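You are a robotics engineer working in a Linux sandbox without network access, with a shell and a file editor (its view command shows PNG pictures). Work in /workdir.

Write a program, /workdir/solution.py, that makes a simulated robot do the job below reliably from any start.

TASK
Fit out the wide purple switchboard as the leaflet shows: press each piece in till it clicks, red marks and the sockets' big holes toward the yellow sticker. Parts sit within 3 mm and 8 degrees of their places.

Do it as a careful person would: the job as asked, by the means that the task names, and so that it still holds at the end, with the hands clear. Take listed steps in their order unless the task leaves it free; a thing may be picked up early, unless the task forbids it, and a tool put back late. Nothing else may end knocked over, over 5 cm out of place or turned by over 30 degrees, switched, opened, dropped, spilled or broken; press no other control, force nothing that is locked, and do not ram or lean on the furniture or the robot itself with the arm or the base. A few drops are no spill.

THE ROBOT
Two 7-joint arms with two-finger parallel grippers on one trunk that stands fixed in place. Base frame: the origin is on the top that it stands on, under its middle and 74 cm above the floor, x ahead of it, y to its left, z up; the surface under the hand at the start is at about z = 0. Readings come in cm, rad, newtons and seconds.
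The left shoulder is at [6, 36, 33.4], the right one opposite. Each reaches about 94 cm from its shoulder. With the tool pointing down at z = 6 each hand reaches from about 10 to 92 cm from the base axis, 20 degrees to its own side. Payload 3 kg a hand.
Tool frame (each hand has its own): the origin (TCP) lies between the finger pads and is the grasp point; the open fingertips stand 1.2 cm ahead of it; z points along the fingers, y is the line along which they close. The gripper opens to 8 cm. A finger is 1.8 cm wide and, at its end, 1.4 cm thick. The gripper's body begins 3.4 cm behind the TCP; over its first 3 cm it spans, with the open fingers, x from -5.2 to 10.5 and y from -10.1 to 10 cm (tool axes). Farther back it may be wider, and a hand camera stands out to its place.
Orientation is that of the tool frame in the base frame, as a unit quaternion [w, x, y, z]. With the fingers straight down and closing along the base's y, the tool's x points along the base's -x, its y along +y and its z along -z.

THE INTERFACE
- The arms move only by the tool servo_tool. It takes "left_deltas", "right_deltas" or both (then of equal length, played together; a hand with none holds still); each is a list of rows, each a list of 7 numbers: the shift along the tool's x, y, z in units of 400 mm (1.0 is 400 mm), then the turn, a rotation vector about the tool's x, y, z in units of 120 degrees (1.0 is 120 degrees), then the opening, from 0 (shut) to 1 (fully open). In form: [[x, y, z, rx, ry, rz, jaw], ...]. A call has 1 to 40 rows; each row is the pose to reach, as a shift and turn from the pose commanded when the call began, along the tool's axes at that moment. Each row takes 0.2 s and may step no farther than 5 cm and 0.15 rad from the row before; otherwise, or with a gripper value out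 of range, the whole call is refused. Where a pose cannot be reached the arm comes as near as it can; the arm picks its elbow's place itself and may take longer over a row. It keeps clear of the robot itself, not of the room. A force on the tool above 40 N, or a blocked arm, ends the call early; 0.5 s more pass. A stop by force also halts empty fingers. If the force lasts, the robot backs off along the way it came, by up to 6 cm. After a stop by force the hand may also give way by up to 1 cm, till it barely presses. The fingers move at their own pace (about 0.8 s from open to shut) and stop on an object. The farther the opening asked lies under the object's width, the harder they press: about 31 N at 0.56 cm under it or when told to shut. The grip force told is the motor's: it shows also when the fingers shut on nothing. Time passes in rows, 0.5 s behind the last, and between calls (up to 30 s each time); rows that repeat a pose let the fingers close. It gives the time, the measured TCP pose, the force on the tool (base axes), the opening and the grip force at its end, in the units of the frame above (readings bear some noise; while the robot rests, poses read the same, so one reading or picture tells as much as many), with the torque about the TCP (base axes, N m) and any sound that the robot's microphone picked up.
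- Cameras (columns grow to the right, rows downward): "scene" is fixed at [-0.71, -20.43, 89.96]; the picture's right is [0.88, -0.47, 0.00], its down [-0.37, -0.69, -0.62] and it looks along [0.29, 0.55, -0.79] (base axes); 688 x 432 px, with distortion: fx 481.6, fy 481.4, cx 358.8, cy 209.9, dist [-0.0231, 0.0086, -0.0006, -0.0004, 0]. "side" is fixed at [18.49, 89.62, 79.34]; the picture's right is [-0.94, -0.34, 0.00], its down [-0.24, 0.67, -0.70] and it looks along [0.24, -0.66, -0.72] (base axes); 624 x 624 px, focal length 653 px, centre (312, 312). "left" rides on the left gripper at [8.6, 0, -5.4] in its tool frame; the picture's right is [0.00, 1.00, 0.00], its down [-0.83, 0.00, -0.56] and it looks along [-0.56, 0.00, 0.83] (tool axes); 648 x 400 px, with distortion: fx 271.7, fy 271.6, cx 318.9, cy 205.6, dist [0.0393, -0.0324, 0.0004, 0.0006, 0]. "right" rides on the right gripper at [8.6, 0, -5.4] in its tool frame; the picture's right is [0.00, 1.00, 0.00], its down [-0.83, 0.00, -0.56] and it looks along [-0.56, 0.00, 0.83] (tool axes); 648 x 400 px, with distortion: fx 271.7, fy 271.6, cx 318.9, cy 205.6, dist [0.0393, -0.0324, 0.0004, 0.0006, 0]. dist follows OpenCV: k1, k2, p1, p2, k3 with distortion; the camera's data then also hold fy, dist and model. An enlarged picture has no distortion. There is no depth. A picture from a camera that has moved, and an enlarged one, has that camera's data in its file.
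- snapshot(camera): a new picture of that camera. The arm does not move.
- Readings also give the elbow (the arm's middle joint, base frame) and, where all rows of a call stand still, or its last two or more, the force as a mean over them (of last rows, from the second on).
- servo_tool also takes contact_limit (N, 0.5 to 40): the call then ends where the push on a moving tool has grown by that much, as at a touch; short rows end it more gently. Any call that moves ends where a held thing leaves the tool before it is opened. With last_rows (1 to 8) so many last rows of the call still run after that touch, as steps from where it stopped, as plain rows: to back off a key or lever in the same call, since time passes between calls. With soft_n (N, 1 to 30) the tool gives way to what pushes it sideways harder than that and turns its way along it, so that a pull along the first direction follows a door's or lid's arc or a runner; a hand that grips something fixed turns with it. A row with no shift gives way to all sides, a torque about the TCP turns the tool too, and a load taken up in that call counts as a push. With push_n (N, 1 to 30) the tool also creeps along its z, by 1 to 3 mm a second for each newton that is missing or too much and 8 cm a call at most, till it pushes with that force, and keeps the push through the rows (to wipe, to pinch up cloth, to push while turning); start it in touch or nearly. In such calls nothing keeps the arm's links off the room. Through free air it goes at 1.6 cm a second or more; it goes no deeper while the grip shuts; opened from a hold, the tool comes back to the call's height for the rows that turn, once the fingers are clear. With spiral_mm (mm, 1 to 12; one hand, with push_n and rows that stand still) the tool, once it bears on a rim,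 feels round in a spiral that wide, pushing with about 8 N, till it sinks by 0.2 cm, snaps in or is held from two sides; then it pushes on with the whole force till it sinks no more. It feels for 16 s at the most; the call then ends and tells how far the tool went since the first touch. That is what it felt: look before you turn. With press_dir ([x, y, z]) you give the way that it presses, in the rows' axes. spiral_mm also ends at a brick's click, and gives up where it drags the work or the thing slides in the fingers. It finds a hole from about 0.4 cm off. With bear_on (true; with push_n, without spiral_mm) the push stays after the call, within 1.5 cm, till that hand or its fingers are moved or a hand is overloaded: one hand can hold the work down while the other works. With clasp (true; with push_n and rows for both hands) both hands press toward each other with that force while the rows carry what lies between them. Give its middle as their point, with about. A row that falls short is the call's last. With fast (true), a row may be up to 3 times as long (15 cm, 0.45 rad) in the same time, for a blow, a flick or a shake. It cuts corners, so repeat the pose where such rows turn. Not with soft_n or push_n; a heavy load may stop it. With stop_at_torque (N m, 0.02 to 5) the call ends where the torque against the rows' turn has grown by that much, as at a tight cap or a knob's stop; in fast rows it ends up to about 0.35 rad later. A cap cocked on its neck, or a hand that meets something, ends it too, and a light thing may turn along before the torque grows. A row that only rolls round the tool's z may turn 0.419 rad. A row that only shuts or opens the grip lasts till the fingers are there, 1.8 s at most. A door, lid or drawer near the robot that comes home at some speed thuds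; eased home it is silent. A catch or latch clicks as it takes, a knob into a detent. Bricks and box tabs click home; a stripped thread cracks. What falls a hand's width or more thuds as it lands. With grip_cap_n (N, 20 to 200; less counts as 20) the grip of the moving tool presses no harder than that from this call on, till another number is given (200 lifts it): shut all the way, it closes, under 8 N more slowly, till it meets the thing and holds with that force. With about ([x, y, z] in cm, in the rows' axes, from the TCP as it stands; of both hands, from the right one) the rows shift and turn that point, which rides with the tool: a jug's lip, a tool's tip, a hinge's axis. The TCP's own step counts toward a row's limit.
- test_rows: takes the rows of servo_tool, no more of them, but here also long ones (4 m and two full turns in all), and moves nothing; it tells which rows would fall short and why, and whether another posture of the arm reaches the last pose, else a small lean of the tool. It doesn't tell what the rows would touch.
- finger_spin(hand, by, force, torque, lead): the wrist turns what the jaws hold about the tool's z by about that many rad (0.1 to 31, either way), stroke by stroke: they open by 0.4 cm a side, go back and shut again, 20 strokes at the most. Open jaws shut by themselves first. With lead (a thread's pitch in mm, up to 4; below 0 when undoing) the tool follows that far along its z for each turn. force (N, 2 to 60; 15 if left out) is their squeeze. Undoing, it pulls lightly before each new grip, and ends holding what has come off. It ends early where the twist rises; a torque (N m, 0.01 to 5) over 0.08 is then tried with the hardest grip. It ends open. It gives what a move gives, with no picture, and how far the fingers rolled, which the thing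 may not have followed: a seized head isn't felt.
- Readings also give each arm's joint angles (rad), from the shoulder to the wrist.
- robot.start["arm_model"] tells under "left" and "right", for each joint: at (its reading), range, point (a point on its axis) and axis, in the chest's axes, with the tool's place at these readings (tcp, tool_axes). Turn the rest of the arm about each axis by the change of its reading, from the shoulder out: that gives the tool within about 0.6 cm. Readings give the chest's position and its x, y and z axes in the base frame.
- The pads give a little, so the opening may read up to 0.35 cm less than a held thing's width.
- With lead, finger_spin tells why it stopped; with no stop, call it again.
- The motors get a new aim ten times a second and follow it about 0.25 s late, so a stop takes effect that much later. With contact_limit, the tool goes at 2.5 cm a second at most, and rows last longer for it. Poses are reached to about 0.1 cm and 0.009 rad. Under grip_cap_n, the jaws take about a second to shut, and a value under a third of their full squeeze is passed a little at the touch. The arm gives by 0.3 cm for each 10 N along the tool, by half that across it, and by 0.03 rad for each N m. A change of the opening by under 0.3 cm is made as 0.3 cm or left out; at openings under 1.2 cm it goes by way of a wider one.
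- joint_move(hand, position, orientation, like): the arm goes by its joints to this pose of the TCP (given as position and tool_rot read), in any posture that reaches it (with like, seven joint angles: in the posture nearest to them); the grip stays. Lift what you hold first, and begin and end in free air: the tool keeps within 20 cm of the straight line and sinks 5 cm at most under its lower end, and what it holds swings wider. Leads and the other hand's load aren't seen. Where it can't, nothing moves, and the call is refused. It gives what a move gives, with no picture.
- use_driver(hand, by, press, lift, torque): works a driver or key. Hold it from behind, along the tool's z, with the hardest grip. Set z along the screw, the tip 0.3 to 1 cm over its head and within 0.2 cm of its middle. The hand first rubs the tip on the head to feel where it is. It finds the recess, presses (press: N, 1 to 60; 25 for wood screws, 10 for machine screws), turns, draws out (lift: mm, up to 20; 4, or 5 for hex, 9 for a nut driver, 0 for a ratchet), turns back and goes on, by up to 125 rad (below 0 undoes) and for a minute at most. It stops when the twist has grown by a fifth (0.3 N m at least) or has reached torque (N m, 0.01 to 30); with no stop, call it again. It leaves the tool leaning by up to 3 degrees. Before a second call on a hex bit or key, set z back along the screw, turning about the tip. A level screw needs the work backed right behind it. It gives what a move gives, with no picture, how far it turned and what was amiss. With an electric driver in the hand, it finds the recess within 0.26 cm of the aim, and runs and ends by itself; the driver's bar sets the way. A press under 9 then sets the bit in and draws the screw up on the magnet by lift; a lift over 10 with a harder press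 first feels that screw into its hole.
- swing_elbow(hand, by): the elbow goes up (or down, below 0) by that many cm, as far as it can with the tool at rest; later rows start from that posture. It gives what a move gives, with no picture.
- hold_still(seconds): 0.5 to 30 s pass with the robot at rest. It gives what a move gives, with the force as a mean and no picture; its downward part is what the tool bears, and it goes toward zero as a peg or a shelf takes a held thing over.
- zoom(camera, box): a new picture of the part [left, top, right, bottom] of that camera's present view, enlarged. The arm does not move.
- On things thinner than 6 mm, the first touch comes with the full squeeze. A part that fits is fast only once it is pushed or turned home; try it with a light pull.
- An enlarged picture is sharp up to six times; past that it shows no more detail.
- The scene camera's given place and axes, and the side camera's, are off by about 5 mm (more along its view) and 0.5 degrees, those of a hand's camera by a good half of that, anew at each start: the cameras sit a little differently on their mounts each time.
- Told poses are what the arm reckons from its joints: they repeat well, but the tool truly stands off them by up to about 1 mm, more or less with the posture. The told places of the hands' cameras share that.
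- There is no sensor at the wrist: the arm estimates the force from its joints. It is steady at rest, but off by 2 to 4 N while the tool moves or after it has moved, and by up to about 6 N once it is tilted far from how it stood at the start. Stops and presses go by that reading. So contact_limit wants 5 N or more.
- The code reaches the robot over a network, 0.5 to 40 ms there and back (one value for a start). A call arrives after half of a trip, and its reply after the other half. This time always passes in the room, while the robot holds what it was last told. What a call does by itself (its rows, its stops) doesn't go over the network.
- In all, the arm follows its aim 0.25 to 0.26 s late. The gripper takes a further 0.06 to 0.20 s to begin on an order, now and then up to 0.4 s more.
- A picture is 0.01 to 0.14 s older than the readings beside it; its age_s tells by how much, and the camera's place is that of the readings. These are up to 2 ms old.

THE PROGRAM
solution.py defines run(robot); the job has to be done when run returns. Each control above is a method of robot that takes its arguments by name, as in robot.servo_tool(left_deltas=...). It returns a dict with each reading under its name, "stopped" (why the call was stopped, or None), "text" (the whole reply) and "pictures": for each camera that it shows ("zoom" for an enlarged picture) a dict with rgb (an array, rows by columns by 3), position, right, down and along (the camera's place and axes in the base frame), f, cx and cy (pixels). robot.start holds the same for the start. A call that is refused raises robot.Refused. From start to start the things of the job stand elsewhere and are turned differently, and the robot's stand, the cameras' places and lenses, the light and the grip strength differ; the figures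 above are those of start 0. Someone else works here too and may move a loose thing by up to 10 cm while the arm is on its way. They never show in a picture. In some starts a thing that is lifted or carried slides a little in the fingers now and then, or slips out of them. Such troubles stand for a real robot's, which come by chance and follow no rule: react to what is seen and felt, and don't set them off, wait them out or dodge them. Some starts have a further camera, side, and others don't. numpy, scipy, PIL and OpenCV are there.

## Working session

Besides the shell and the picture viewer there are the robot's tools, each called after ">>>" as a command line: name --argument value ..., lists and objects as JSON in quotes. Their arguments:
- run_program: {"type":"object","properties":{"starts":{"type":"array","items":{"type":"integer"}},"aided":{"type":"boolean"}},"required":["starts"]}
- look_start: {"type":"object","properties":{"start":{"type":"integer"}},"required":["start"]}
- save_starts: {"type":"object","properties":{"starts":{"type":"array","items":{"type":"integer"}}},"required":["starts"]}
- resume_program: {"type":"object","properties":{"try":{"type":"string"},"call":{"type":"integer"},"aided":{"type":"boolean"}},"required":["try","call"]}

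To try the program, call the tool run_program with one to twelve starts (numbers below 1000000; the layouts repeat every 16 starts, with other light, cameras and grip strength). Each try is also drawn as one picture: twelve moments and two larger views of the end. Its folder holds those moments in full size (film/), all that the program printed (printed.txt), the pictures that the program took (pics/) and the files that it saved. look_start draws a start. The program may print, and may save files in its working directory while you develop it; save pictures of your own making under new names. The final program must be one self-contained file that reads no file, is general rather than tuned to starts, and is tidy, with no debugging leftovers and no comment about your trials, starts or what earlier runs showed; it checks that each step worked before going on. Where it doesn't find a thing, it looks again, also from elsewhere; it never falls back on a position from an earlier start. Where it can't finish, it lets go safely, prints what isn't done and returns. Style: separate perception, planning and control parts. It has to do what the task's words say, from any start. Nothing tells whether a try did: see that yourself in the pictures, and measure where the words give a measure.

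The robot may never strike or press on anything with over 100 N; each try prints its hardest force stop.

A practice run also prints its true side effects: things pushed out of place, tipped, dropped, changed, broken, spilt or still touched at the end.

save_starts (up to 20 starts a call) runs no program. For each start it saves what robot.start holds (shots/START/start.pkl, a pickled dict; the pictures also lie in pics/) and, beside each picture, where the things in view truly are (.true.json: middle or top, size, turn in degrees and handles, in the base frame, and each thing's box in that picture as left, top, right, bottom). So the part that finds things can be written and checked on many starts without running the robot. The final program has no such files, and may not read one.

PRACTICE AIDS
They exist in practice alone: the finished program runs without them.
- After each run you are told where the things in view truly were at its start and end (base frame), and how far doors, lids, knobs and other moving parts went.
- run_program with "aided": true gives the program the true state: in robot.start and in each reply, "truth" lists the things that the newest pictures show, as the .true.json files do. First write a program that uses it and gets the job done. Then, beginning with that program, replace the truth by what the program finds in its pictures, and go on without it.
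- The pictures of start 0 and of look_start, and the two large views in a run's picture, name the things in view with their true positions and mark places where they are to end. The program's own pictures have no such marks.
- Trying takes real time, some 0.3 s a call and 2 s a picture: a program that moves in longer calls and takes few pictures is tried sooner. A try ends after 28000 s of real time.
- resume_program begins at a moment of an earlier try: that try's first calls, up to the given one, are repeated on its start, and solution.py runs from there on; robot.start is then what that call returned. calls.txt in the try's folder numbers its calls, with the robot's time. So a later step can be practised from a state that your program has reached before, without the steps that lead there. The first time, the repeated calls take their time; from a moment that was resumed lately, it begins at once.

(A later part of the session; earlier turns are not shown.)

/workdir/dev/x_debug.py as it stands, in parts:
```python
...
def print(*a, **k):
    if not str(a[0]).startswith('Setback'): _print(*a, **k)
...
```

```bash
cd /workdir; . dev/sel.sh; cat dev/sel.sh; cd runs; ls 036_start23 | head; ls 036_start23/pics | awk -F_ '$1>=800 && $1<=845' | grep png; cat 036_start23/printed.txt | tail -30; grep -n "^\[ *8[0-4][0-9]" 036_start23/debug.txt | cut -c1-220
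```

```text
sel () 
{ 
    awk -v a=$2 -v b=$3 '{n=substr($0,2,4)+0} n>=a&&n<=b' $1/debug.txt | sed 's/ q \[.*//; s/stopped in row/STOP/; s/the force on the tool changed by as much as was asked.*/limit/; s/contact_limit/cl/' | cut -c1-165
}
calls.txt
debug.txt
film
film.png
jumps.pkl
pics
printed.txt
solution.py
views.pkl
z0002.jpg
801_zoom.png
814_zoom.png
815_zoom.png
816_zoom.png
817_zoom.png
821_zoom.png
822_zoom.png
823_zoom.png
824_zoom.png
828_zoom.png
830_zoom.png
832_zoom.png
834_zoom.png
837_zoom.png
Stopping: the knob cannot be brought to its place.
Not fitted: knob, fuse.
921:[ 800 t1787.4 r 1845]       servo r 5  [41.32 -8.18 16.24] F [-1.4  1.8 -1.6] o 7.95   q [ 0.72  0.26 -0.17  2.18  0.35  1.26  0.34]
922:[ 801 t1787.4 r 1848] part_astray knob near [45.23 -8.13  2.46] views 2: [45.66 -7.4   1.21] y-22.1 t89.3 score 0.79 sup 1.00 (1.8s)
923:[ 801 t1787.4 r 1849] next_transfer =========== knob (9.1, 3, 0.37) right from [45.66 -7.4   1.21] y-22.1 t89.3 cost 18.2 grasp 8.5 w 2.6 p60 r8 o0.0 sh0.25 STAGE [45.   -9.    0.19] y180.0 t10.0 (1.0s)
924:[ 802 t1792.9 r 1851]       joint r 0  [ 45.64 -14.66   9.33] F [-1.1  1.9 -0.4] o 7.95   q [-0.36  0.29  0.78  2.58  0.13  0.33 -0.54]
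925:[ 803 t1794.4 r 1851]       joint r 0  [ 44.61 -10.31  14.02] F [-1.6  2.3 -0.1] o 7.95   q [-0.81  0.38  1.25  2.75 -0.05 -0.1  -0.82]
926:[ 804 t1794.4 r 1852] review knob [45.66 -7.4   1.21] y-22.1 t89.3 (0.0s)
927:[ 805 t1796.4 r 1853]       servo r 1  [ 44.63 -10.31  14.01] F [-1.6  2.2 -0.1] o 3.86   q [-0.81  0.39  1.24  2.75 -0.05 -0.1  -0.82]
928:[ 806 t1801.1 r 1854]       servo r 21 {'contact_limit': 12} [ 44.6  -10.32   4.46] F [-1.1  1.1  1.6] o 3.86   q [-0.31  0.62  0.73  2.67 -0.01 -0.34 -0.96]
929:[ 807 t1803.9 r 1855]       servo r 11 {'contact_limit': 12} [45.2  -8.89  1.94] F [-2.1  0.5  1.3] o 3.86   q [-0.2   0.71  0.65  2.6   0.02 -0.38 -0.99]
930:[ 808 t1805.2 r 1856]       servo r 1  [45.19 -8.89  1.93] F [-1.6  0.7  0.6] o 2.49   q [-0.2   0.71  0.65  2.6   0.03 -0.38 -0.98]
931:[ 809 t1807.0 r 1857]       servo r 6  [ 44.58 -10.3   13.97] F [-1.2  0.2  1.1] o 2.49   q [-0.79  0.38  1.22  2.75 -0.12 -0.11 -0.77]
932:[ 810 t1807.0 r 1857]    REFUSED joint_move it found no way there; nothing moved [45.   -9.34 14.  ] [-0.67  0.32  1.11  2.54  1.42  0.52  0.65]
933:[ 811 t1809.1 r 1859]       joint r 0  [ 41.22 -11.58  11.02] F [-1.1  0.6  0. ] o 2.49   q [-0.69  0.3   1.21  2.68  0.68  0.27 -0.08]
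934:[ 812 t1811.3 r 1861]       joint r 0  [45.   -9.39 14.03] F [-2.7  1.2 -0.6] o 2.49   q [-0.65  0.3   1.09  2.54  1.43  0.54  0.64]
935:[ 813 t1815.8 r 1864]       servo r 20 {'contact_limit': 12} [44.99 -9.35  4.92] F [-1.7  1.1 -0.3] o 2.49   q [-0.48  0.66  0.91  2.43  1.51  0.33  0.35]
936:[ 814 t1818.6 r 1866]       servo r 11 {'contact_limit': 7} [44.96 -9.41  1.76] F [-2.   1.4  1.1] o 2.49   q [-0.45  0.77  0.85  2.38  1.54  0.3   0.25]
937:[ 815 t1819.6 r 1866]       servo r 1  [44.96 -9.39  1.77] F [-2.1  1.   1.1] o 3.57   q [-0.45  0.77  0.85  2.38  1.54  0.31  0.24]
938:[ 816 t1821.5 r 1867]       servo r 7  [45.04 -9.34 14.02] F [-0.2  0.8  0. ] o 3.57   q [-0.64  0.3   1.07  2.54  1.43  0.55  0.64]
939:[ 817 t1824.5 r 1868]       joint r 0  [59.71 -7.48 40.23] F [-1.   1.4  0.8] o 3.57   q [-0.03  0.07  0.32  1.96  0.94  1.14  0.41]
940:[ 818 t1827.2 r 1869]       joint r 0  [ 46.19 -42.2   71.93] F [-1.1  1.  -0.1] o 3.57   q [ 0.94 -0.19 -0.96  1.11  0.02  2.2  -0.01]
941:[ 819 t1828.7 r 1870]       joint l 0  [55.86 16.51 62.88] F [ 1.3  3.1 -0.6] o 3.6   q [ 0.93  0.11 -0.67  1.18  0.18  1.9   0.2 ]
942:[ 820 t1831.4 r 1871]       joint l 0  [49.1  -8.85 14.75] F [ 0.   2.2 -1.7] o 3.6   q [0.65 0.72 0.06 1.48 0.34 1.43 0.57]
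943:[ 821 t1833.0 r 1871]       servo l 3  [49.1  -8.85 14.74] F [ 0.1  2.2 -1.7] o 8.0   q [0.65 0.72 0.06 1.48 0.34 1.43 0.57]
944:[ 823 t1834.6 r 1872]       servo l 5  [41.09 -8.73 14.75] F [ 2.   2.5 -3. ] o 8.0   q [0.69 0.54 0.1  1.79 0.38 1.27 0.59]
945:[ 824 t1834.6 r 1876] part_astray knob near [45.   -8.84  1.08] views 2: [44.99 -8.89  1.85] y26.2 t178.2 score 0.50 sup 0.81 (3.1s)
946:[ 825 t1839.3 r 1877]       joint l 0  [38.03 -6.39 42.76] F [ 1.8  0.6 -2.5] o 8.0   q [0.7  0.17 0.07 1.61 0.4  1.8  0.77]
947:[ 830 t1842.1 r 1880]       joint l 0  [38.07 41.48 42.71] F [ 1.   1.5 -1.5] o 8.0   q [ 0.33 -0.36 -0.39  2.14 -0.14  1.93 -0.  ]
948:[ 834 t1842.1 r 1883] board_near [33.8  13.51  5.1 ] y89.9 t0.2 sup 0.36 n 242 (0.6s)
949:[ 834 t1842.1 r 1883] board_near [35.   13.51  5.09] y-90.1 t0.1 sup 0.96 n 679 (0.7s)
950:[ 834 t1842.1 r 1884] board_near [33.83 27.92  5.34] y89.9 t1.5 sup 0.22 n 148 (0.7s)
951:[ 834 t1842.1 r 1885] board_near [35.02 27.87  5.35] y-90.1 t1.6 sup 0.33 n 230 (0.7s)
952:[ 834 t1842.1 r 1885] board_near [33.85 13.51  5.03] y89.9 t0.3 sup 0.35 n 237 (0.7s)
953:[ 834 t1842.1 r 1886] board_near [35.04 13.51  5.05] y-90.1 t0.1 sup 0.95 n 666 (0.7s)
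954:[ 834 t1842.1 r 1887] board_near [34.09 31.48  4.98] y89.9 t0.0 sup 0.14 n 123 (0.7s)
955:[ 834 t1842.1 r 1887] board_near [35.07 31.47  4.92] y-90.1 t0.1 sup 0.17 n 158 (0.7s)
956:[ 834 t1842.1 r 1898] find_leads 1.00[45. -9.  1.] 0.38[ 36. -32.   1.] 0.24[42. 18.  6.] 0.24[42. 18.  6.] (8.5s)
957:[ 834 t1842.1 r 1906] find_leads 1.00[45. -9.  1.] 0.33[47. 80.  1.] 0.30[33. 27.  6.] 0.29[33. 27.  6.] (7.8s)
958:[ 835 t1870.1 r 1914]       joint l 0  [45.36 41.69 72.87] F [ 1.9  0.9 -2.4] o 8.0   q [ 0.86 -0.2  -0.86  1.1   0.    2.2   0.  ]
959:[ 836 t1872.5 r 1915]       joint r 0  [ 55.06 -16.49  44.37] F [ 0.7  1.8 -1.3] o 3.57   q [ 0.79  0.13 -0.48  1.59  0.13  1.76  0.09]
960:[ 837 t1874.0 r 1915]       joint r 0  [49.11 -8.87 15.01] F [-0.9  0.  -1.5] o 3.57   q [ 0.63  0.45 -0.17  1.92  0.33  1.35  0.28]
961:[ 838 t1876.5 r 1916]       servo r 3  [49.08 -8.79 14.86] F [-0.1  1.1 -1.6] o 7.95   q [ 0.63  0.45 -0.17  1.93  0.33  1.34  0.28]
962:[ 840 t1878.1 r 1917]       servo r 5  [41.15 -8.92 15.08] F [-0.5 -0.3 -0.8] o 7.95   q [ 0.68  0.27 -0.14  2.2   0.34  1.23  0.32]
963:[ 841 t1878.1 r 1921] part_astray knob near [45.04 -8.84  1.22] views 2: [45.01 -8.93  1.83] y63.2 t179.1 score 0.45 sup 0.78 (3.3s)
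964:[ 842 t1883.6 r 1923]       joint r 0  [ 39.73 -31.51  14.86] F [-0.2 -0.2 -1.2] o 7.95   q [ 0.31  0.07 -0.21  2.49  0.08  1.18  0.05]
965:[ 843 t1885.5 r 1924]       servo r 3  [ 39.76 -31.63  14.87] F [ 0.  -0.3 -1.7] o 7.95   q [ 0.31  0.07 -0.21  2.49  0.08  1.18  0.05]
966:[ 845 t1887.2 r 1925]       servo r 5  [ 43.63 -23.45  14.88] F [-0.9  0.9 -2.1] o 7.95   q [ 0.38  0.19 -0.12  2.31  0.18  1.23  0.14]
967:[ 847 t1889.2 r 1926]       servo r 7  [ 43.71 -39.56  14.82] F [-0.3  0.2 -1.7] o 7.95   q [ 0.2   0.17 -0.28  2.36  0.    1.22 -0.08]
968:[ 849 t1891.4 r 1927]       servo r 8  [ 31.67 -31.37  14.84] F [-0.9 -0.5 -0.5] o 7.95   q [ 0.29 -0.14 -0.17  2.75  0.06  1.12  0.09]
```

```bash
cd /workdir; cat src/e_find.py
```

```text
# ======================================================================================================
# Perception: finding the things
# ======================================================================================================

def camera_mount(view, opening):
    """The mount that puts the fingers' pads where the view shows them, or None."""
    tool, pads, axes = view.told @ inverse(CAMERA), pad_shape(opening), view.told[:3, :3]
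    frames = [pose(depth * axes[:, 2]) @ tool for depth in span(1.8, 0.2)]
    fits = [refine(pads, frame, [view], [1] * 3 + [0.004] * 3, (0.25, 0.15, 0.08, 0.04, 0.04), prior=tool)
            for frame in sweep(pads, frames, grid(span(1.2, 0.1), span(1.2, 0.1), [0]) @ axes.T, [view], 0.1)]
    fit = max(fits, key=lambda fit: fit.seen)
    return inverse(view.told) @ tool @ inverse(fit.frame) @ view.frame if fit.support > 0.75 else None


def ramp(value, zero, one):
    return np.clip((value - zero) / (one - zero), 0, 1)


def hue(rgb, tint):
    """How much of the tint the colours have, whatever their brightness."""
    return rgb @ (tint - tint.mean()).astype(np.float32) / (rgb.mean(-1) + 10)


def visible(points, view, screens):
    seen = view.shows(points)
    for frame, boxes in screens:
        seen &= ~hidden(points, view.eye, frame, boxes, 0.1).any(1)
    return seen


def colours(points, views, screens):
    return np.concatenate([view.colour(points)[visible(points, view, screens)] for view in views])


def likeness(kind, frame, views, screens=()):
    """0 to 1: how well the worst of the kind's spots has its colour; of the red ones, which may glare, the best."""
    found = {name: colours(carry(frame, spots), views, screens) for name, spots in kind.spots.items()}
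    if not all(map(len, found.values())):
        return 0.0
    white = np.percentile(found["pale"], 80, axis=0) + 1 if "pale" in found else np.full(3, 150.0)
    worst = ramp(abs(hue(white, BLUE)), 0.7, 0.45) * ramp(abs(hue(white, PURPLE)), 0.3, 0.2)
    for name, rgb in found.items():
        rgb = 150 * rgb / white
        red, blue, light = hue(rgb, RED), hue(rgb, BLUE), rgb.mean(1) / 150
        grey = ramp(abs(red), 0.45, 0.25)
        marked = ramp(red, 0.1, 0.45)
        scores = {"red": 0.8 * marked.max() + 0.2 * marked.mean(), "blue": ramp(blue, 0.2, 0.6), "dark": grey * ramp(light, 0.95, 0.6),
                  "grey": grey, "pale": np.minimum(ramp(light, 0.35, 0.75), ramp(abs(red), 0.3, 0.1))}
        worst = min(worst, scores[name].min())
    return float(worst)


def stands_out(kind, frame, views, screens):
    """0 to 1: whether the face differs from what lies round it, on every side that shows but one."""
    if kind is KNOB:
        return 1.0
    steps, half = [], np.r_[kind.size, 0] / 2
    for out in (X, Y, -X, -Y):
        rim = Z * kind.top + half * out + span(0.6, 0.3)[:, None] * half * np.cross(Z, out)
        inside, outside = (colours(carry(frame, rim + offset * out), views, screens) for offset in (-0.22, 1.0))
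        if len(inside) and len(outside):
            inside, outside = np.median(inside, axis=0), np.median(outside, axis=0)
            steps.append((inside - outside) @ (BLUE if kind is FUSE else PALE) / (inside.mean() + 10))
    scores = ramp(np.sort(steps), 0.03, 0.15)
    return float(scores[1] * (0.6 + 0.4 * scores[0])) if len(steps) > 2 else 0.0


SURE, LIKELY = 0.6, 0.3                     # scores of a part that is found, and of one worth a closer look
LYING = (1, 1, 0.001, 0.001, 0.001, 0.3)    # the doubt in the pose of a thing that stands on a known level


def lookalikes(kind):
    """The kinds with the same outline, this one first."""
    return [kind] + [other for other in KINDS if other is not kind and (other.size, other.top) == (kind.size, kind.top)]


def recognise(kind, frame, views, screens=(), doubt=LYING):
    """The part whose outline is near the frame. Its colours tell whether it is of another kind or turned round."""
    reaches = (0.4, 0.25, 0.15, 0.1)
    frame = refine(kind.shape, frame, views, doubt, reaches, screens).frame
    options = [(other, frame @ turn) for other in lookalikes(kind) for turn in other.turns()]
    looks = [likeness(*option, views, screens) for option in options]
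    kind, frame = options[np.argmax(looks) if max(looks) > looks[0] + 0.1 else 0]
    fit = refine(kind.shape, frame, views, doubt, reaches[1:], screens)
    looks = likeness(kind, fit.frame, views, screens) * stands_out(kind, fit.frame, views, screens)
    outline = fit.support * ramp(fit.seen, 8, 20)
    return Part(kind, fit.frame, outline * looks, outline)


def part_near(kind, frame, views, reach, swing, screens=(), doubt=LYING):
    """The part that lies within reach and swing of where one of this kind is expected."""
    step = max(reach / 10, 0.15)
    frames = [frame @ level((0, 0, 0), yaw) for yaw in span(swing, 10 * DEG)]
    starts = sweep(kind.shape, frames, grid(span(reach, step), span(reach, step), [0]), views, step, screens, keep=3)
    return max((recognise(kind, start, views, screens, doubt) for start in starts), key=lambda part: part.score + part.outline)


def pointing(kind, fit, view):
    """The fit; that of a knob turned to the line through the middle of its red mark."""
    if kind is not KNOB:
        return fit
    across, along = span(0.56, 0.02), np.arange(0.25, 1.05, 0.02)
    points = carry(fit.frame, grid(across, along, [KNOB.top])).reshape(len(across), len(along), 3)
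    red = view.at(view.project(points)) @ RED
    low, high = np.percentile(red, (10, 87))
    red = ramp((red - low) / (high - low + 1e-6), 0.25, 0.75) + 1e-9
    middles = across @ red / red.sum(0)
    slope, offset = np.polyfit(along, middles, 1)
    straight = np.std(middles - slope * along - offset) < 0.015 and abs(slope) < 0.4
    return replace(fit, frame=fit.frame @ pose(turn=rot(2, -np.arctan(slope)))) if straight else fit


def part_in_hand(kind, hold, view, opening):
    """The fit of the held part, which may have slid along the pads or turned between them."""
    tool = view.told @ inverse(CAMERA)
    axes, screens, expected = tool[:3, :3], [(tool, finger_boxes(opening))], tool @ hold
    doubt = (0.3, 0.015, 0.3, 0.012, 0.05, 0.3 if kind is KNOB else 0.012)
    starts = sweep(kind.silhouette, [expected], grid(span(0.9, 0.1), [0], span(0.7, 0.1)) @ axes.T, [view], 0.1, screens)
    fits = [refine(kind.silhouette, start, [view], doubt, (0.15, 0.1, 0.06, 0.04, 0.04), screens, axes, expected)
            for start in [expected] + starts]
    return pointing(kind, max(fits, key=lambda fit: fit.seen * (1 - 0.15 * apart(fit.frame, expected)[0])), view)


def part_in_place(kind, seat, view, screens):
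    """The fit of a part that stands in its place, however deep; if that is poor, of one that leans in it."""
    doubt = (0.04, 0.04, 1, 0.02, 0.02, 0.2 if kind is KNOB else 0.03)
    best = max((refine(kind.body, raised(seat, height), [view], doubt, (0.12, 0.08, 0.04, 0.04), screens)
                for height in np.arange(0, kind.sink, 0.12)), key=lambda fit: fit.support)
    if best.support > 0.65:
        return pointing(kind, best, view)
    starts = [raised(seat, kind.sink - depth) @ pose(turn=rot(axis, lean * DEG))
              for depth, axis, lean in itertools.product((0.3, 0.55, 0.8), (0, 1), (-10, 10))]
    leaning = max((refine(kind.body, start, [view], (0.1, 0.1, 0.5, 0.1, 0.1, 0.05), (0.25, 0.15, 0.08, 0.04), screens)
                   for start in starts), key=lambda fit: fit.support)
    return pointing(kind, leaning if leaning.support > best.support + 0.15 else best, view)


def on_the_top(board):
    return level((*board[:2, 3], BOARD_SIZE[2]), yaw_of(board))


def board_near(frame, fitted, views, reach, swing, screens=()):
    """The fit of the board within reach and swing of the frame."""
    shape, step = assembly(tuple(fitted)), max(reach / 12, 0.2)
    frames = [frame @ level((0, 0, 0), yaw) for yaw in span(swing, 2 * DEG)]
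    starts = sweep(shape, frames, grid(span(reach, step), span(reach, step), [0]), views, step, screens, keep=2)
    doubt, reaches = (2, 2, 0.3, 0.008, 0.008, 0.1), [r for r in (0.6, 0.4, 0.2, 0.1, 0.06, 0.04) if r <= 2 * step]
    return max((refine(shape, start, views, doubt, reaches, screens) for start in starts), key=lambda fit: fit.seen)


def board_tracked(frame, fitted, view, screens):
    """The fit of the board, which may have slid a little since the same camera saw it whole."""
    doubt = (0.3, 0.3, 0.04, 0.002, 0.002, 0.02)
    return refine(assembly(tuple(fitted)), frame, [view], doubt, (0.3, 0.2, 0.1, 0.06, 0.04), screens)


class Overhead:
    """The views from one point, laid flat onto a level plane."""
    CORNER, EXTENT = np.array([-8.0, -45.0]), np.array([80, 125])

    def __init__(self, views, height, cell):
        self.eye, self.cell = views[0].eye, cell
        xs, ys = (low + np.arange(0, extent, cell) for low, extent in zip(self.CORNER, self.EXTENT))
        self.points = grid(xs, ys, [height]).reshape(len(xs), len(ys), 3)
        self.rgb = np.zeros(self.points.shape, np.float32)
        for view in views:
            smooth = cv2.GaussianBlur(view.rgb, (0, 0), 0.4 * cell * view.focal[0] / (self.eye[2] - height))
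            inside = view.shows(self.points, 0)
            self.rgb[inside] = view.at(view.project(self.points), smooth)[inside]

    def under(self, point, top, level_height):
        """Where a thing stands on that level if its top, this high over it, shows at the point."""
        return self.eye + (point - self.eye) * (level_height + top - self.eye[2]) / (point[..., 2:] - self.eye[2]) - Z * top

    def peaks(self, score, least, spacing):
        reach = 2 * int(spacing / self.cell) + 1
        found = np.argwhere((score >= cv2.dilate(score, np.ones((reach, reach)))) & (score > least))
        return sorted(map(tuple, found), key=lambda index: -score[index])

    def blobs(self, tint, radius, least):
        """Points that have more of the tint than their surroundings."""
        near, far = (cv2.GaussianBlur(hue(self.rgb, tint), (0, 0), r / self.cell) for r in (radius, 5 * radius))
        return [self.points[index] for index in self.peaks(near - far, least, 2)]

    def rectangles(self, signal, size, least):
        """Middles and yaws of the rectangles of this size in which the signal is higher than round them."""
        side = int(np.hypot(*signal.shape))
        middle = np.array(signal.shape[::-1]) / 2
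        smooth = cv2.GaussianBlur(signal, (0, 0), 1)
        best, yaws = np.zeros_like(signal), np.zeros_like(signal)
        for yaw in range(0, 90, 5):
            warp = cv2.getRotationMatrix2D(middle, -yaw, 1)
            warp[:, 2] += side / 2 - middle
            image = cv2.warpAffine(smooth, warp, (side, side))
            slopes = [cv2.Sobel(image, cv2.CV_32F, *order, scale=1 / 8) for order in ((0, 1), (1, 0))]
            steep = cv2.magnitude(*slopes)
            rises = [slope * slope * slope / (steep * steep * (steep + 0.04) + 1e-9) for slope in slopes]
            for quarter in (0, 1):
                rows, columns = np.roll(size, quarter) / self.cell
                lines = cv2.blur(rises[0], (int(0.4 * columns) * 2 + 1, 1)), cv2.blur(rises[1], (1, int(0.4 * rows) * 2 + 1))
                sides = [sign * np.roll(lines[axis], sign * round(length / 2), axis)
                         for axis, length in enumerate((rows, columns)) for sign in (1, -1)]
                score = sum(sides) / 6 + functools.reduce(np.minimum, sides) / 3
                score = cv2.warpAffine(score, warp, signal.shape[::-1], flags=cv2.WARP_INVERSE_MAP | cv2.INTER_LINEAR)
                yaws[score > best] = (yaw + 90 * quarter) * DEG
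                best = np.maximum(best, score)
        return [(self.points[index], yaws[index]) for index in self.peaks(best, least, min(size) / 2)]


def find_board(views, fitted, screens):
    plan = Overhead(views, BOARD_SIZE[2], 0.5)
    fits = [board_near(level(point, yaw + half_turn), fitted, views, 1.5, 4 * DEG, screens)
            for point, yaw in plan.rectangles(hue(plan.rgb, PURPLE), BOARD_SIZE[:2], 0.2)[:2] for half_turn in (0, np.pi)]
    return max((fit for fit in fits if fit.support > 0.5), key=lambda fit: fit.seen, default=None)


def find_leaflets(sights):
    """The poses of the leaflets that stand along the far side of the top."""
    views, screens = [view for views, _ in sights for view in views], [fingers for _, fingers in sights]
    fits, shifts = [], grid(span(12, 0.8), span(8, 0.8), [0])
    for y in range(-64, 100, 16):
        frames = [level((50, y, 0), yaw - np.pi / 2) @ pose(turn=rot(0, LEAFLET_SLOPE)) for yaw in span(9 * DEG, 3 * DEG)]
        fits += [refine(LEAFLET, frame, views, (3, 3, 0.01, 0.003, 0.003, 0.1), (1.5, 1, 0.8), screens, slack=0.4)
                 for frame in sweep(LEAFLET, frames, shifts, views, 0.8, screens, keep=1)]
    leaflets = []
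    for fit in sorted(fits, key=lambda fit: -fit.seen * fit.support):
        if fit.support > 0.55 and fit.seen > 25 and all(apart(fit.frame, other)[0] > 40 for other in leaflets):
            face = carry(fit.frame, grid(span(20, 1), np.arange(1, 32), [0]))
            before = carry(fit.frame, grid(span(20, 1), [0], [0])) - 3 * X
            sheet, ground = (colours(points, views, screens) @ PALE for points in (face, before))
            if len(sheet) and len(ground) and np.median(sheet) > 1.16 * np.median(ground):
                leaflets.append(fit.frame)
    return leaflets


def find_parts(views, screens, height=0.0):
    """The parts that stand on the level of this height. screens are the known things that hide some of it."""
    plan = Overhead(views, height + 1.9, 0.14)
    parts = []

    def showing(point):
        shown = [view for view in views if view.shows(point + span(3, 3)[:, None] * (1, 1, 0), 0).any()]
        return shown if any(visible(point[None], view, screens)[0] for view in shown) else []

    light = np.log(plan.rgb[..., 1] + 20)
    for kinds in ((BLANK,), (SOCKET, REGULATOR)):
        for (point, yaw), kind in itertools.product(plan.rectangles(light, kinds[0].size, 0.3)[:40], kinds):
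            if showing(point):
                frame = level(plan.under(point, kind.top, height), yaw)
                parts.append(recognise(kind, frame, showing(point), screens))
    plates = [part for part in parts if part.score > LIKELY]
    for kind, points, swing in ((KNOB, plan.blobs(RED, 0.2, 0.12), 0), (FUSE, plan.blobs(BLUE, 0.6, 0.2), np.pi / 2)):
        points = [point for point in points if showing(point) and not any(plate.covers(point, 0) for plate in plates)]
        parts += [part_near(kind, pose(plan.under(point, kind.top, height)), showing(point), 1.2, swing, screens)
                  for point in points[:20]]
    return parts


@functools.cache
def attitudes(kind, tilts, step=15 * DEG):
    """Poses about the kind's middle with these tilts, leaving out those that have the same outline."""
    period = 1 if kind is KNOB else 6 if kind.size == SQUARE else 12
    found = []
    for tilt in np.radians(tilts):
        headings = np.linspace(0, 2 * np.pi, max(int(2 * np.pi * np.sin(tilt) / step), 1), endpoint=False)
        spins = range(0, period, 6 if len(tilts) < 5 and len(headings) > 1 else 1)
        found += [pose(turn=rot(2, heading) @ rot(0, tilt) @ rot(2, spin * step)) @ pose(-Z * kind.crown / 2)
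                  for heading in headings for spin in spins]
    return found


def nearby(things, point, reach=9):
    kept = [(frame, boxes[Solids([(frame, boxes)]).distances(point[None])[0] < reach]) for frame, boxes in things]
    return [(frame, boxes) for frame, boxes in kept if len(boxes)]


def odd_spots(views, screens, board):
    """Points on the top or the board where something shows that is not known."""
    plan = Overhead(views, 1.2, 0.4)
    smooth = np.clip(plan.rgb, 0, 255).astype(np.uint8)
    contrast = abs(np.log((smooth + 10.0) / (cv2.medianBlur(smooth, 31) + 10.0))).max(-1)
    odd = cv2.erode(((contrast > 0.15) & (smooth.max(-1) > 0)).astype(np.uint8), np.ones((2, 2)))
    points = plan.points[odd > 0]
    lifted = plan.under(points, 0, board[2, 3] + 1)
    aboard = (abs(carry(inverse(board), lifted)[:, :2]) < np.divide(BOARD_SIZE[:2], 2) + 1).all(1)
    points = np.where(aboard[:, None], lifted, points)
    for frame, boxes in screens:
        points = points[~hidden(points, plan.eye, frame, boxes, 0.4).any(1)]
    crowd = (cdist(points, points) < 2).sum(1)
    spots = np.zeros((0, 3))
    for point in points[np.argsort(-crowd)][np.sort(crowd)[::-1] >= 8]:
        if (np.linalg.norm(spots - point, axis=1) > 3.2).all():
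            spots = np.vstack([spots, point])
    return spots


def colour_of_top(views, screens, board):
    around = carry(board, grid(span(20, 2), span(14, 2), [-BOARD_SIZE[2]]))
    return np.median(colours(around, views, screens), axis=0) + 1


def tone(kind, frame, views, screens, top):
    """0 to 1: whether what shows at the frame is pale, dark or blue as the kind is, against the top's colour."""
    x, y = np.divide(kind.size, 2) - (0.75 if kind is KNOB else 0.45)
    height = kind.top - (0.8 if kind in (KNOB, FUSE) else PLATE / 2)
    rgb = colours(carry(frame, grid((-x, 0, x), (-y, 0, y), [height])), views, screens) / top
    if not len(rgb):
        return 0.0
    light, grey = rgb.mean(1), ramp(np.ptp(rgb, axis=1) / (rgb.mean(1) + 0.1), 0.5, 0.3)
    shares = {KNOB: grey * ramp(light, 1.2, 0.85), FUSE: ramp(hue(100 * rgb, BLUE), 0.15, 0.45)}
    return float(ramp(shares.get(kind, grey * ramp(light, 1.0, 1.3)).mean(), 0.2, 0.75))


def glimpse(kind, point, views, screens, top):
    """The part of this kind that may lie near the point, upright or not, in views from afar."""
    views, screens = [view for view in views if view.shows(point[None], -20)[0]], nearby(screens, point)
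    frames = [pose(point) @ attitude for attitude in attitudes(kind, (0, 72, 180))]
    parts = []
    for start in sweep(kind.contour, frames, grid(span(2.1, 0.3), span(2.1, 0.3), [0]), views, 0.3, keep=3):
        fit = refine(kind.contour, start, views, (1, 1, 0.5, 0.2, 0.2, 0.2), (0.4, 0.3, 0.2), screens, slack=0.08)
        looks = 0.3 + 0.7 * tone(kind, fit.frame, views, screens, top)
        parts.append(Part(kind, fit.frame, fit.support * ramp(fit.seen, 10, 26) * looks))
    return max(parts, key=lambda part: part.score)


def has_gone(part, sights):
    """Whether views that should show the part do not. A sight is the views from one point with their screens."""
    corners, scores = part.kind.bounds(part.frame), []
    for views, screens in sights:
        if np.any([visible(corners, view, screens) for view in views], axis=0).all():
            seen = part_near(part.kind, part.frame, views, 0.6, 0, screens)
            scores.append(max(seen.outline - 0.15, seen.score) * (apart(seen.frame, part.frame)[0] < 1))
    return max(scores, default=1) < 0.35


def is_known(part, world):
    """Whether the part is just a second sighting of a loose or fitted one."""
    others = world.loose + [Part(place.kind, world.board @ pose(place.point)) for place in world.fitted]
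    return any(np.linalg.norm((other.middle - part.middle)[:2]) < 1.2 for other in others
               if (other.kind in (KNOB, FUSE)) == (part.kind in (KNOB, FUSE)))


def find_leads(views, screens, world):
    """Glimpses of what may be the missing parts. Those far from where one was last seen count for less."""
    def remoteness(points):
        return cdist(np.reshape(points, (-1, 3))[:, :2], np.reshape(world.last_seen, (-1, 3))[:, :2]).min(1, initial=40)

    spots, top = odd_spots(views, screens, world.board), colour_of_top(views, screens, world.board)
    kinds = {(kind.size, kind.top): kind for kind in world.missing_kinds()}.values()
    leads = [glimpse(kind, spot, views, screens, top) for spot in spots[np.argsort(remoteness(spots))[:120]] for kind in kinds]
    return [replace(lead, score=lead.score - remoteness(lead.middle)[0] / 80) for lead in leads if not is_known(lead, world)]


def can_rest(kind, frame, things, world):
    """0 to 1: whether a part at the frame touches the top or the things and, but for the open places, keeps out of them."""
    points = carry(frame, kind.corners)
    holes = [Part(place.kind, world.board @ pose(place.point)) for place in world.open_places()]
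    clear = np.array([not any(hole.covers(point, 0) for hole in holes) for point in points])
    gaps = np.minimum(Solids(things).distances(points).min(1), points[:, 2])
    return float(ramp(gaps[clear].min(initial=0), -0.8, -0.35) * ramp(gaps.min(), 1.2, 0.6))


def stray_fits(kind, starts, views, screens, rating):
    """The best few fits from these starts, and from those turned over or stood level."""
    def fitted(start, doubt=(2, 2, 2, 0.3, 0.3, 0.3)):
        return refine(kind.contour, start, views, doubt, (0.5, 0.4, 0.25, 0.15, 0.1), screens, slack=0.08)

    fits = [fitted(fit.frame) for fit in sorted(map(fitted, starts), key=rating, reverse=True)[:8]]
    flip = pose(Z * (kind.top if kind is KNOB else 2 * kind.top - PLATE), rot(1, np.pi))
    fits += [fitted(fit.frame @ flip) for fit in fits[:4]]
    return fits + [fitted(level(carry(fit.frame, Z * kind.top) * (1, 1, 0), yaw_of(fit.frame)), LYING)
                   for fit in fits if tilt_of(fit.frame) < 20 * DEG and abs(fit.frame[2, 3]) < 0.7]


def stray_part(kind, fit, views, screens):
    """The part of the fit, turned as its marks tell where its face shows, and resting on or over the top."""
    frame, looks = raised(fit.frame, max(-lowest(fit.frame, kind.shape.boxes), 0)), 0.7
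    facing = [view for view in views if unit(view.eye - carry(frame, Z * kind.top)) @ frame[:3, 2] > 0.3]
    if facing:
        turns = [fit.frame @ turn for turn in kind.turns()]
        scores = [np.median([likeness(kind, turn, [view], screens) for view in facing]) for turn in turns]
        shaded = tilt_of(frame) > 45 * DEG
        frame, looks = frame @ kind.turns()[np.argmax(scores)], max(*scores, looks * shaded)
    if facing and kind is KNOB:
        frame = refine(kind.shape, frame, facing, [0.001] * 5 + [0.3], (0.3, 0.15, 0.1), screens, frame[:3, :3]).frame
    return Part(kind, frame, fit.support * ramp(fit.seen, 25, 60) * (0.3 + 0.7 * looks), fit.support)


def part_astray(kind, point, views, world):
    """The part of this kind that lies near the point in any attitude, from close views from several sides."""
    things = world.large_things() + world.small_things()
    shape, screens, every_way = kind.contour, nearby(things, point), attitudes(kind, tuple(range(0, 181, 15)))

    def rating(fit):
        return fit.seen * fit.support * can_rest(kind, fit.frame, things, world)

    starts = []
    for view in (views[0], views[-1]):
        frames = [pose(point) @ attitude for attitude in every_way]
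        across = sweep(shape, frames, grid(span(2.4, 0.4), span(2.4, 0.4), [0]), [view], 0.5, keep=60)
        starts += sweep(shape, across, span(2.4, 0.3)[:, None] * unit(point - view.eye), views, 0.4, screens, keep=30)
    fits = stray_fits(kind, starts, views, screens, rating)
    best = max(fits, key=rating)
    if 0.4 < best.support < 0.9:
        frames = [pose(Part(kind, best.frame).middle) @ attitude for attitude in every_way]
        starts = sweep(shape, frames, grid(*[span(0.3, 0.3)] * 3), views, 0.3, screens, keep=40)
        fits += stray_fits(kind, starts, views, screens, rating)
    rated = []
    for fit in fits:
        part = stray_part(kind, fit, views, screens)
        part.score *= can_rest(kind, fit.frame, things, world)
        rated.append((part.score * fit.seen * (1 if part.stray else 1.2), part))
    return max(rated, key=lambda entry: entry[0])[1]


def likeliest(parts, kinds):
    """For each of the kinds the best of the parts that does not lie where a better one does."""
    chosen, taken, wanted = [], [], list(kinds)
    for part in sorted(parts, key=lambda part: -part.score):
        if part.score > LIKELY and all(not other.covers(part.frame[:3, 3], 1.0) for other in taken):
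            taken.append(part)
            if part.kind in wanted:
                wanted.remove(part.kind)
                chosen.append(part)
    return chosen


def find_clutter(sights, fixed, world):
    """Points where the strongly coloured things of other jobs may stand: no view shows the bare top behind them."""
    points = grid(np.arange(0, 68), np.arange(-45, 80), (2.5, 4, 5.5))
    views, screens = [view for views, _ in sights for view in views], [fingers for _, fingers in sights]
    known = fixed + world.large_things() + world.small_things()
    top = colour_of_top(views, known + screens, world.board)
    coloured, bare = np.zeros((2, len(points)), bool)
    for view in views:
        index = np.flatnonzero(view.shows(points) & ~bare)
        if len(index):
            rgb = view.colour(points[index]) / top
            strong = (np.ptp(rgb, axis=1) > 0.6 * rgb.mean(1) + 0.05) & (rgb[:, 1] < rgb.max(1))
            index, strong = (values[visible(points[index], view, screens)] for values in (index, strong))
            bare[index[~strong]] = True
            index = index[strong]
            behind = view.eye + (points[index] - view.eye) * view.eye[2] / (view.eye[2] - points[index, 2:])
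            explained = [hidden(behind, view.eye, frame, boxes, 1.2).any(1) for frame, boxes in known]
            coloured[index[~np.any(explained, axis=0)]] = True
    return points[coloured & ~bare]
```

```bash
cd /workdir; cat dev/ob.py; cat dev/x_debug.py; sed -n 1,40p src/i_job.py >/dev/null; python3 -c "
from PIL import Image
import glob
fs=['runs/036_start23/pics/%s_zoom.png'%n for n in (821,822,823,824,837)]
ims=[Image.open(f) for f in fs]
print([i.size for i in ims])
W=Image.new('RGB',(1500,700))
for k,i in enumerate(ims):
    i=i.copy(); i.thumbnail((500,350)); W.paste(i,((k%3)*500,(k//3)*350))
W.save('/tmp/m.png')"
```

```text
from lib import *
def case(run,n):
    """views, kind, point, world for the part_astray call logged at n"""
    w=World(); point=None; names=pickle.load(open(f'/workdir/runs/{run}/views.pkl','rb')); place=None
    for line in open(f'/workdir/runs/{run}/debug.txt'):
        m=re.match(r'\[ *(\d+) t',line)
        if not m: continue
        if int(m[1])>n: break
        if 'board_tracked' in line or 'board_near' in line and w.board is None or '] survey' in line: w.board=logged(line[line.index(']'):].rjust(len(line)+5))
        m2=re.search(r'=========== (.*?) (\(.*?\))',line)
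        if m2: place=[p for p in PLACES if str(p.point[:2])[:-1] in m2[2] and p.kind.name==m2[1]]; place=place[0] if place else None
        m3=re.search(r'height_in_place .* ([-\d.]+) \(',line)
        if m3 and float(m3[1])<.1 and place and place not in w.fitted: w.fitted.append(place)
        m4=re.search(r'part_astray (.*) near \[(.*?)\] views (\d)',line)
        if m4 and int(m[1])==n: kind=[k for k in KINDS if k.name==m4[1]][0]; point=np.array(m4[2].split(),float); nv=int(m4[3])
    ns=sorted(int(k[1:]) for k in names if int(k[1:])<=n)[-nv:]
    return [zview(run,k) for k in ns],kind,point,w
if __name__=='__main__':
    rows=[]
    for run,n in (('029_start8',351),('029_start13',832),('029_start10',677)):
        vs,kind,p,w=case(run,n); sc=nearby(w.large_things(),p)
        F={KNOB:pose((29.8,.5,7.2),rot(0,np.pi))}.get(kind)
        if F is None: F=part_astray(kind,p,vs,sc).frame
        sil=kind.silhouette.only(np.flatnonzero(kind.silhouette.edges[:,16]==0)[::2])
        for sh in (kind.contour,sil):
            f=refine(sh,F,vs,(2,2,2,.3,.3,.3),(.5,.4,.25,.15,.1),sc,slack=.08); print(run,desc(f.frame),carry(f.frame,Z*kind.crown/2),round(f.support,2),f.seen)
        rows.append(np.hstack([cv2.resize(draw(v,[(sil,f.frame,sc)],gain=1.2)[60:340,184:464],(380,380)) for v in vs]))
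    cv2.imwrite('/tmp/a.png',np.vstack(rows))


# ---------------- development logging ----------------
import time as _time, pickle as _pickle, traceback as _tb
np.set_printoptions(precision=2, suppress=True, linewidth=200)
_LOG = open('debug.txt', 'w'); _T0 = _time.time(); _N = [0, 0.0]; _VIEWS = {}
def _log(*a):
    print(f'[{_N[0]:4d} t{_N[1]:6.1f} r{_time.time()-_T0:5.0f}]', *a, file=_LOG, flush=True)
def _d(F): return f'{F[:3,3]} y{yaw_of(F)/DEG:.1f} t{tilt_of(F)/DEG:.1f}'
_Q = {}; _JUMPS = []
def _jump(kw, rep):
    _JUMPS.append(dict(kw, call=_N[0], before=dict(_Q), after=rep and rep[kw['hand'] + '_joint angles'])); _pickle.dump(_JUMPS, open('jumps.pkl', 'wb'))
class _Robot:
    def __init__(s, r): s.r = r; s.start = r.start; s.Refused = r.Refused
    def __getattr__(s, k):
        f = getattr(s.r, k)
        def g(**kw):
            _N[0] += 1
            try: rep = f(**kw)
            except s.r.Refused as e:
                _log('   REFUSED', k, e, np.array(kw.get('position', [])), np.array(kw.get('like', [])))
                if k == 'joint_move': _jump(kw, None)
                raise
            if k == 'joint_move': _jump(kw, rep)
            if k != 'zoom': _Q.update({n: rep[n + '_joint angles'] for n in OTHER})
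            if k != 'zoom':
                _N[1] = rep.get('time', _N[1])
                n = kw.get('hand') or ('left' if 'left_deltas' in kw else 'right')
                rows = kw.get(n + '_deltas', [])
                _log('     ', k[:5], n[0], len(rows), {a: b for a, b in kw.items() if a in ('contact_limit', 'push_n', 'spiral_mm')} or '', np.array(rep[n + '_position']), 'F', np.array(rep[n + '_wrist_force']), 'o', rep[n + '_opening'], rep['stopped'] or '', rep.get('heard') or '', 'q', np.array(rep[n + '_joint angles']))
            return rep
        return g
def _wrap(owner, name, show):
    f = getattr(owner, name) if not isinstance(owner, dict) else owner[name]
    def g(*a, **k):
        t = _time.process_time()
        r = f(*a, **k)
        m = show(r, *a, **k)
        if m: _log(name, m, f'({_time.process_time()-t:.1f}s)')
        return r
    if isinstance(owner, dict): owner[name] = g
    else: setattr(owner, name, g)
def _keep(v, h, *a, **k):
    name = f'z{_N[0]:04d}'
    cv2.imwrite(name + '.jpg', v.rgb[..., ::-1].astype(np.uint8), [cv2.IMWRITE_JPEG_QUALITY, 97])
    _VIEWS[name] = dict(told=v.told, focal=v.focal, middle=v.middle, mount=h.mount, tool=h.tool, opening=h.opening, hand=h.name)
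    _pickle.dump(_VIEWS, open('views.pkl', 'wb'))
def _fit(r, *a, **k): return r and f'{_d(r.frame)} sup {r.support:.2f} n {r.seen:.0f}'
def _gr(g): return f'PINCH {g.span:.1f}' if isinstance(g, Pinch) else f'w {g.width:.1f} p{g.pitch/DEG:.0f} r{g.roll/DEG:.0f} o{g.offset:.1f} sh{g.shallow}'
_G = globals()
_wrap(Hand, 'zoom', _keep)
_wrap(Hand, 'calibrate', lambda r, h: f'{h.name} {h.calibrated} {h.mount[:3,3]}')
_wrap(_G, 'part_in_hand', _fit); _wrap(_G, 'part_in_place', _fit); _wrap(_G, 'board_near', _fit); _wrap(_G, 'board_tracked', _fit)
_wrap(Job, 'survey', lambda r, j: _d(j.world.board) + ''.join(f'\n      {p.kind.name} {_d(p.frame)} {p.score:.2f}' for p in j.world.loose) + f'\n      leaflets {[l[:2,3] for l in j.world.leaflets]}')
_wrap(Job, 'review', lambda r, j, h, p: f'{p.kind.name} {_d(p.frame)}')
_wrap(Job, 'sight_held', lambda r, j, h, kind, hold, a: f'hold {r[0][:3,3]} moved {(r[0]-hold)[:3,3]} turn {rotvec(r[0][:3,:3]@hold[:3,:3].T)/DEG}')
_wrap(Job, 'height_in_place', lambda r, j, h, t: f'{t.part.kind.name} {r:.3f}')
_wrap(Planner, 'next_transfer', lambda r, p, places, *a: '=========== ' + (f'{r.part.kind.name} {(r.place or places[0]).point} {r.name} from {_d(r.part.frame)} cost {r.cost:.1f} grasp {r.grasp.cost:.1f} {_gr(r.grasp)} ' + (('direct' if r.pick else 'PRESS') if r.place else 'STAGE ' + _d(r.target)) if r else 'NONE'))
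_wrap(_G, 'part_astray', lambda r, kind, point, views, s: f'{kind.name} near {point} views {len(views)}: {_d(r.frame)} score {r.score:.2f} sup {r.outline:.2f}')
_wrap(_G, 'find_leads', lambda r, *a: ' '.join(f'{l.score:.2f}{l.middle.round(0)}' for l in sorted(r, key=lambda l: -l.score)[:4]))
_wrap(_G, 'has_gone', lambda r, p, s: r and f'{p.kind.name} {_d(p.frame)}')
_wrap(Job, 'search', lambda r, j: f'missing {[k.name for k in j.world.missing_kinds()]}')
_si = Setback.__init__
def _init(s, *a): _log('!!!!!! SETBACK', *a); _si(s, *a)
Setback.__init__ = _init
_run = run
def run(robot):
    try: _run(_Robot(robot))
    except Exception:
        _log(_tb.format_exc()); print('CRASH', _tb.format_exc()[-120:])
    _log('END')

ATTEMPTS = 7
_print = print
def print(*a, **k):
    if not str(a[0]).startswith('Setback'): _print(*a, **k)
_search = Job.search
def _capped(self):
    if _time.time() - _T0 > 2700: raise self.robot.Refused('test time is up')
    _search(self)
Job.search = _capped
[(648, 398), (648, 398), (648, 398), (648, 398), (648, 398)]
```

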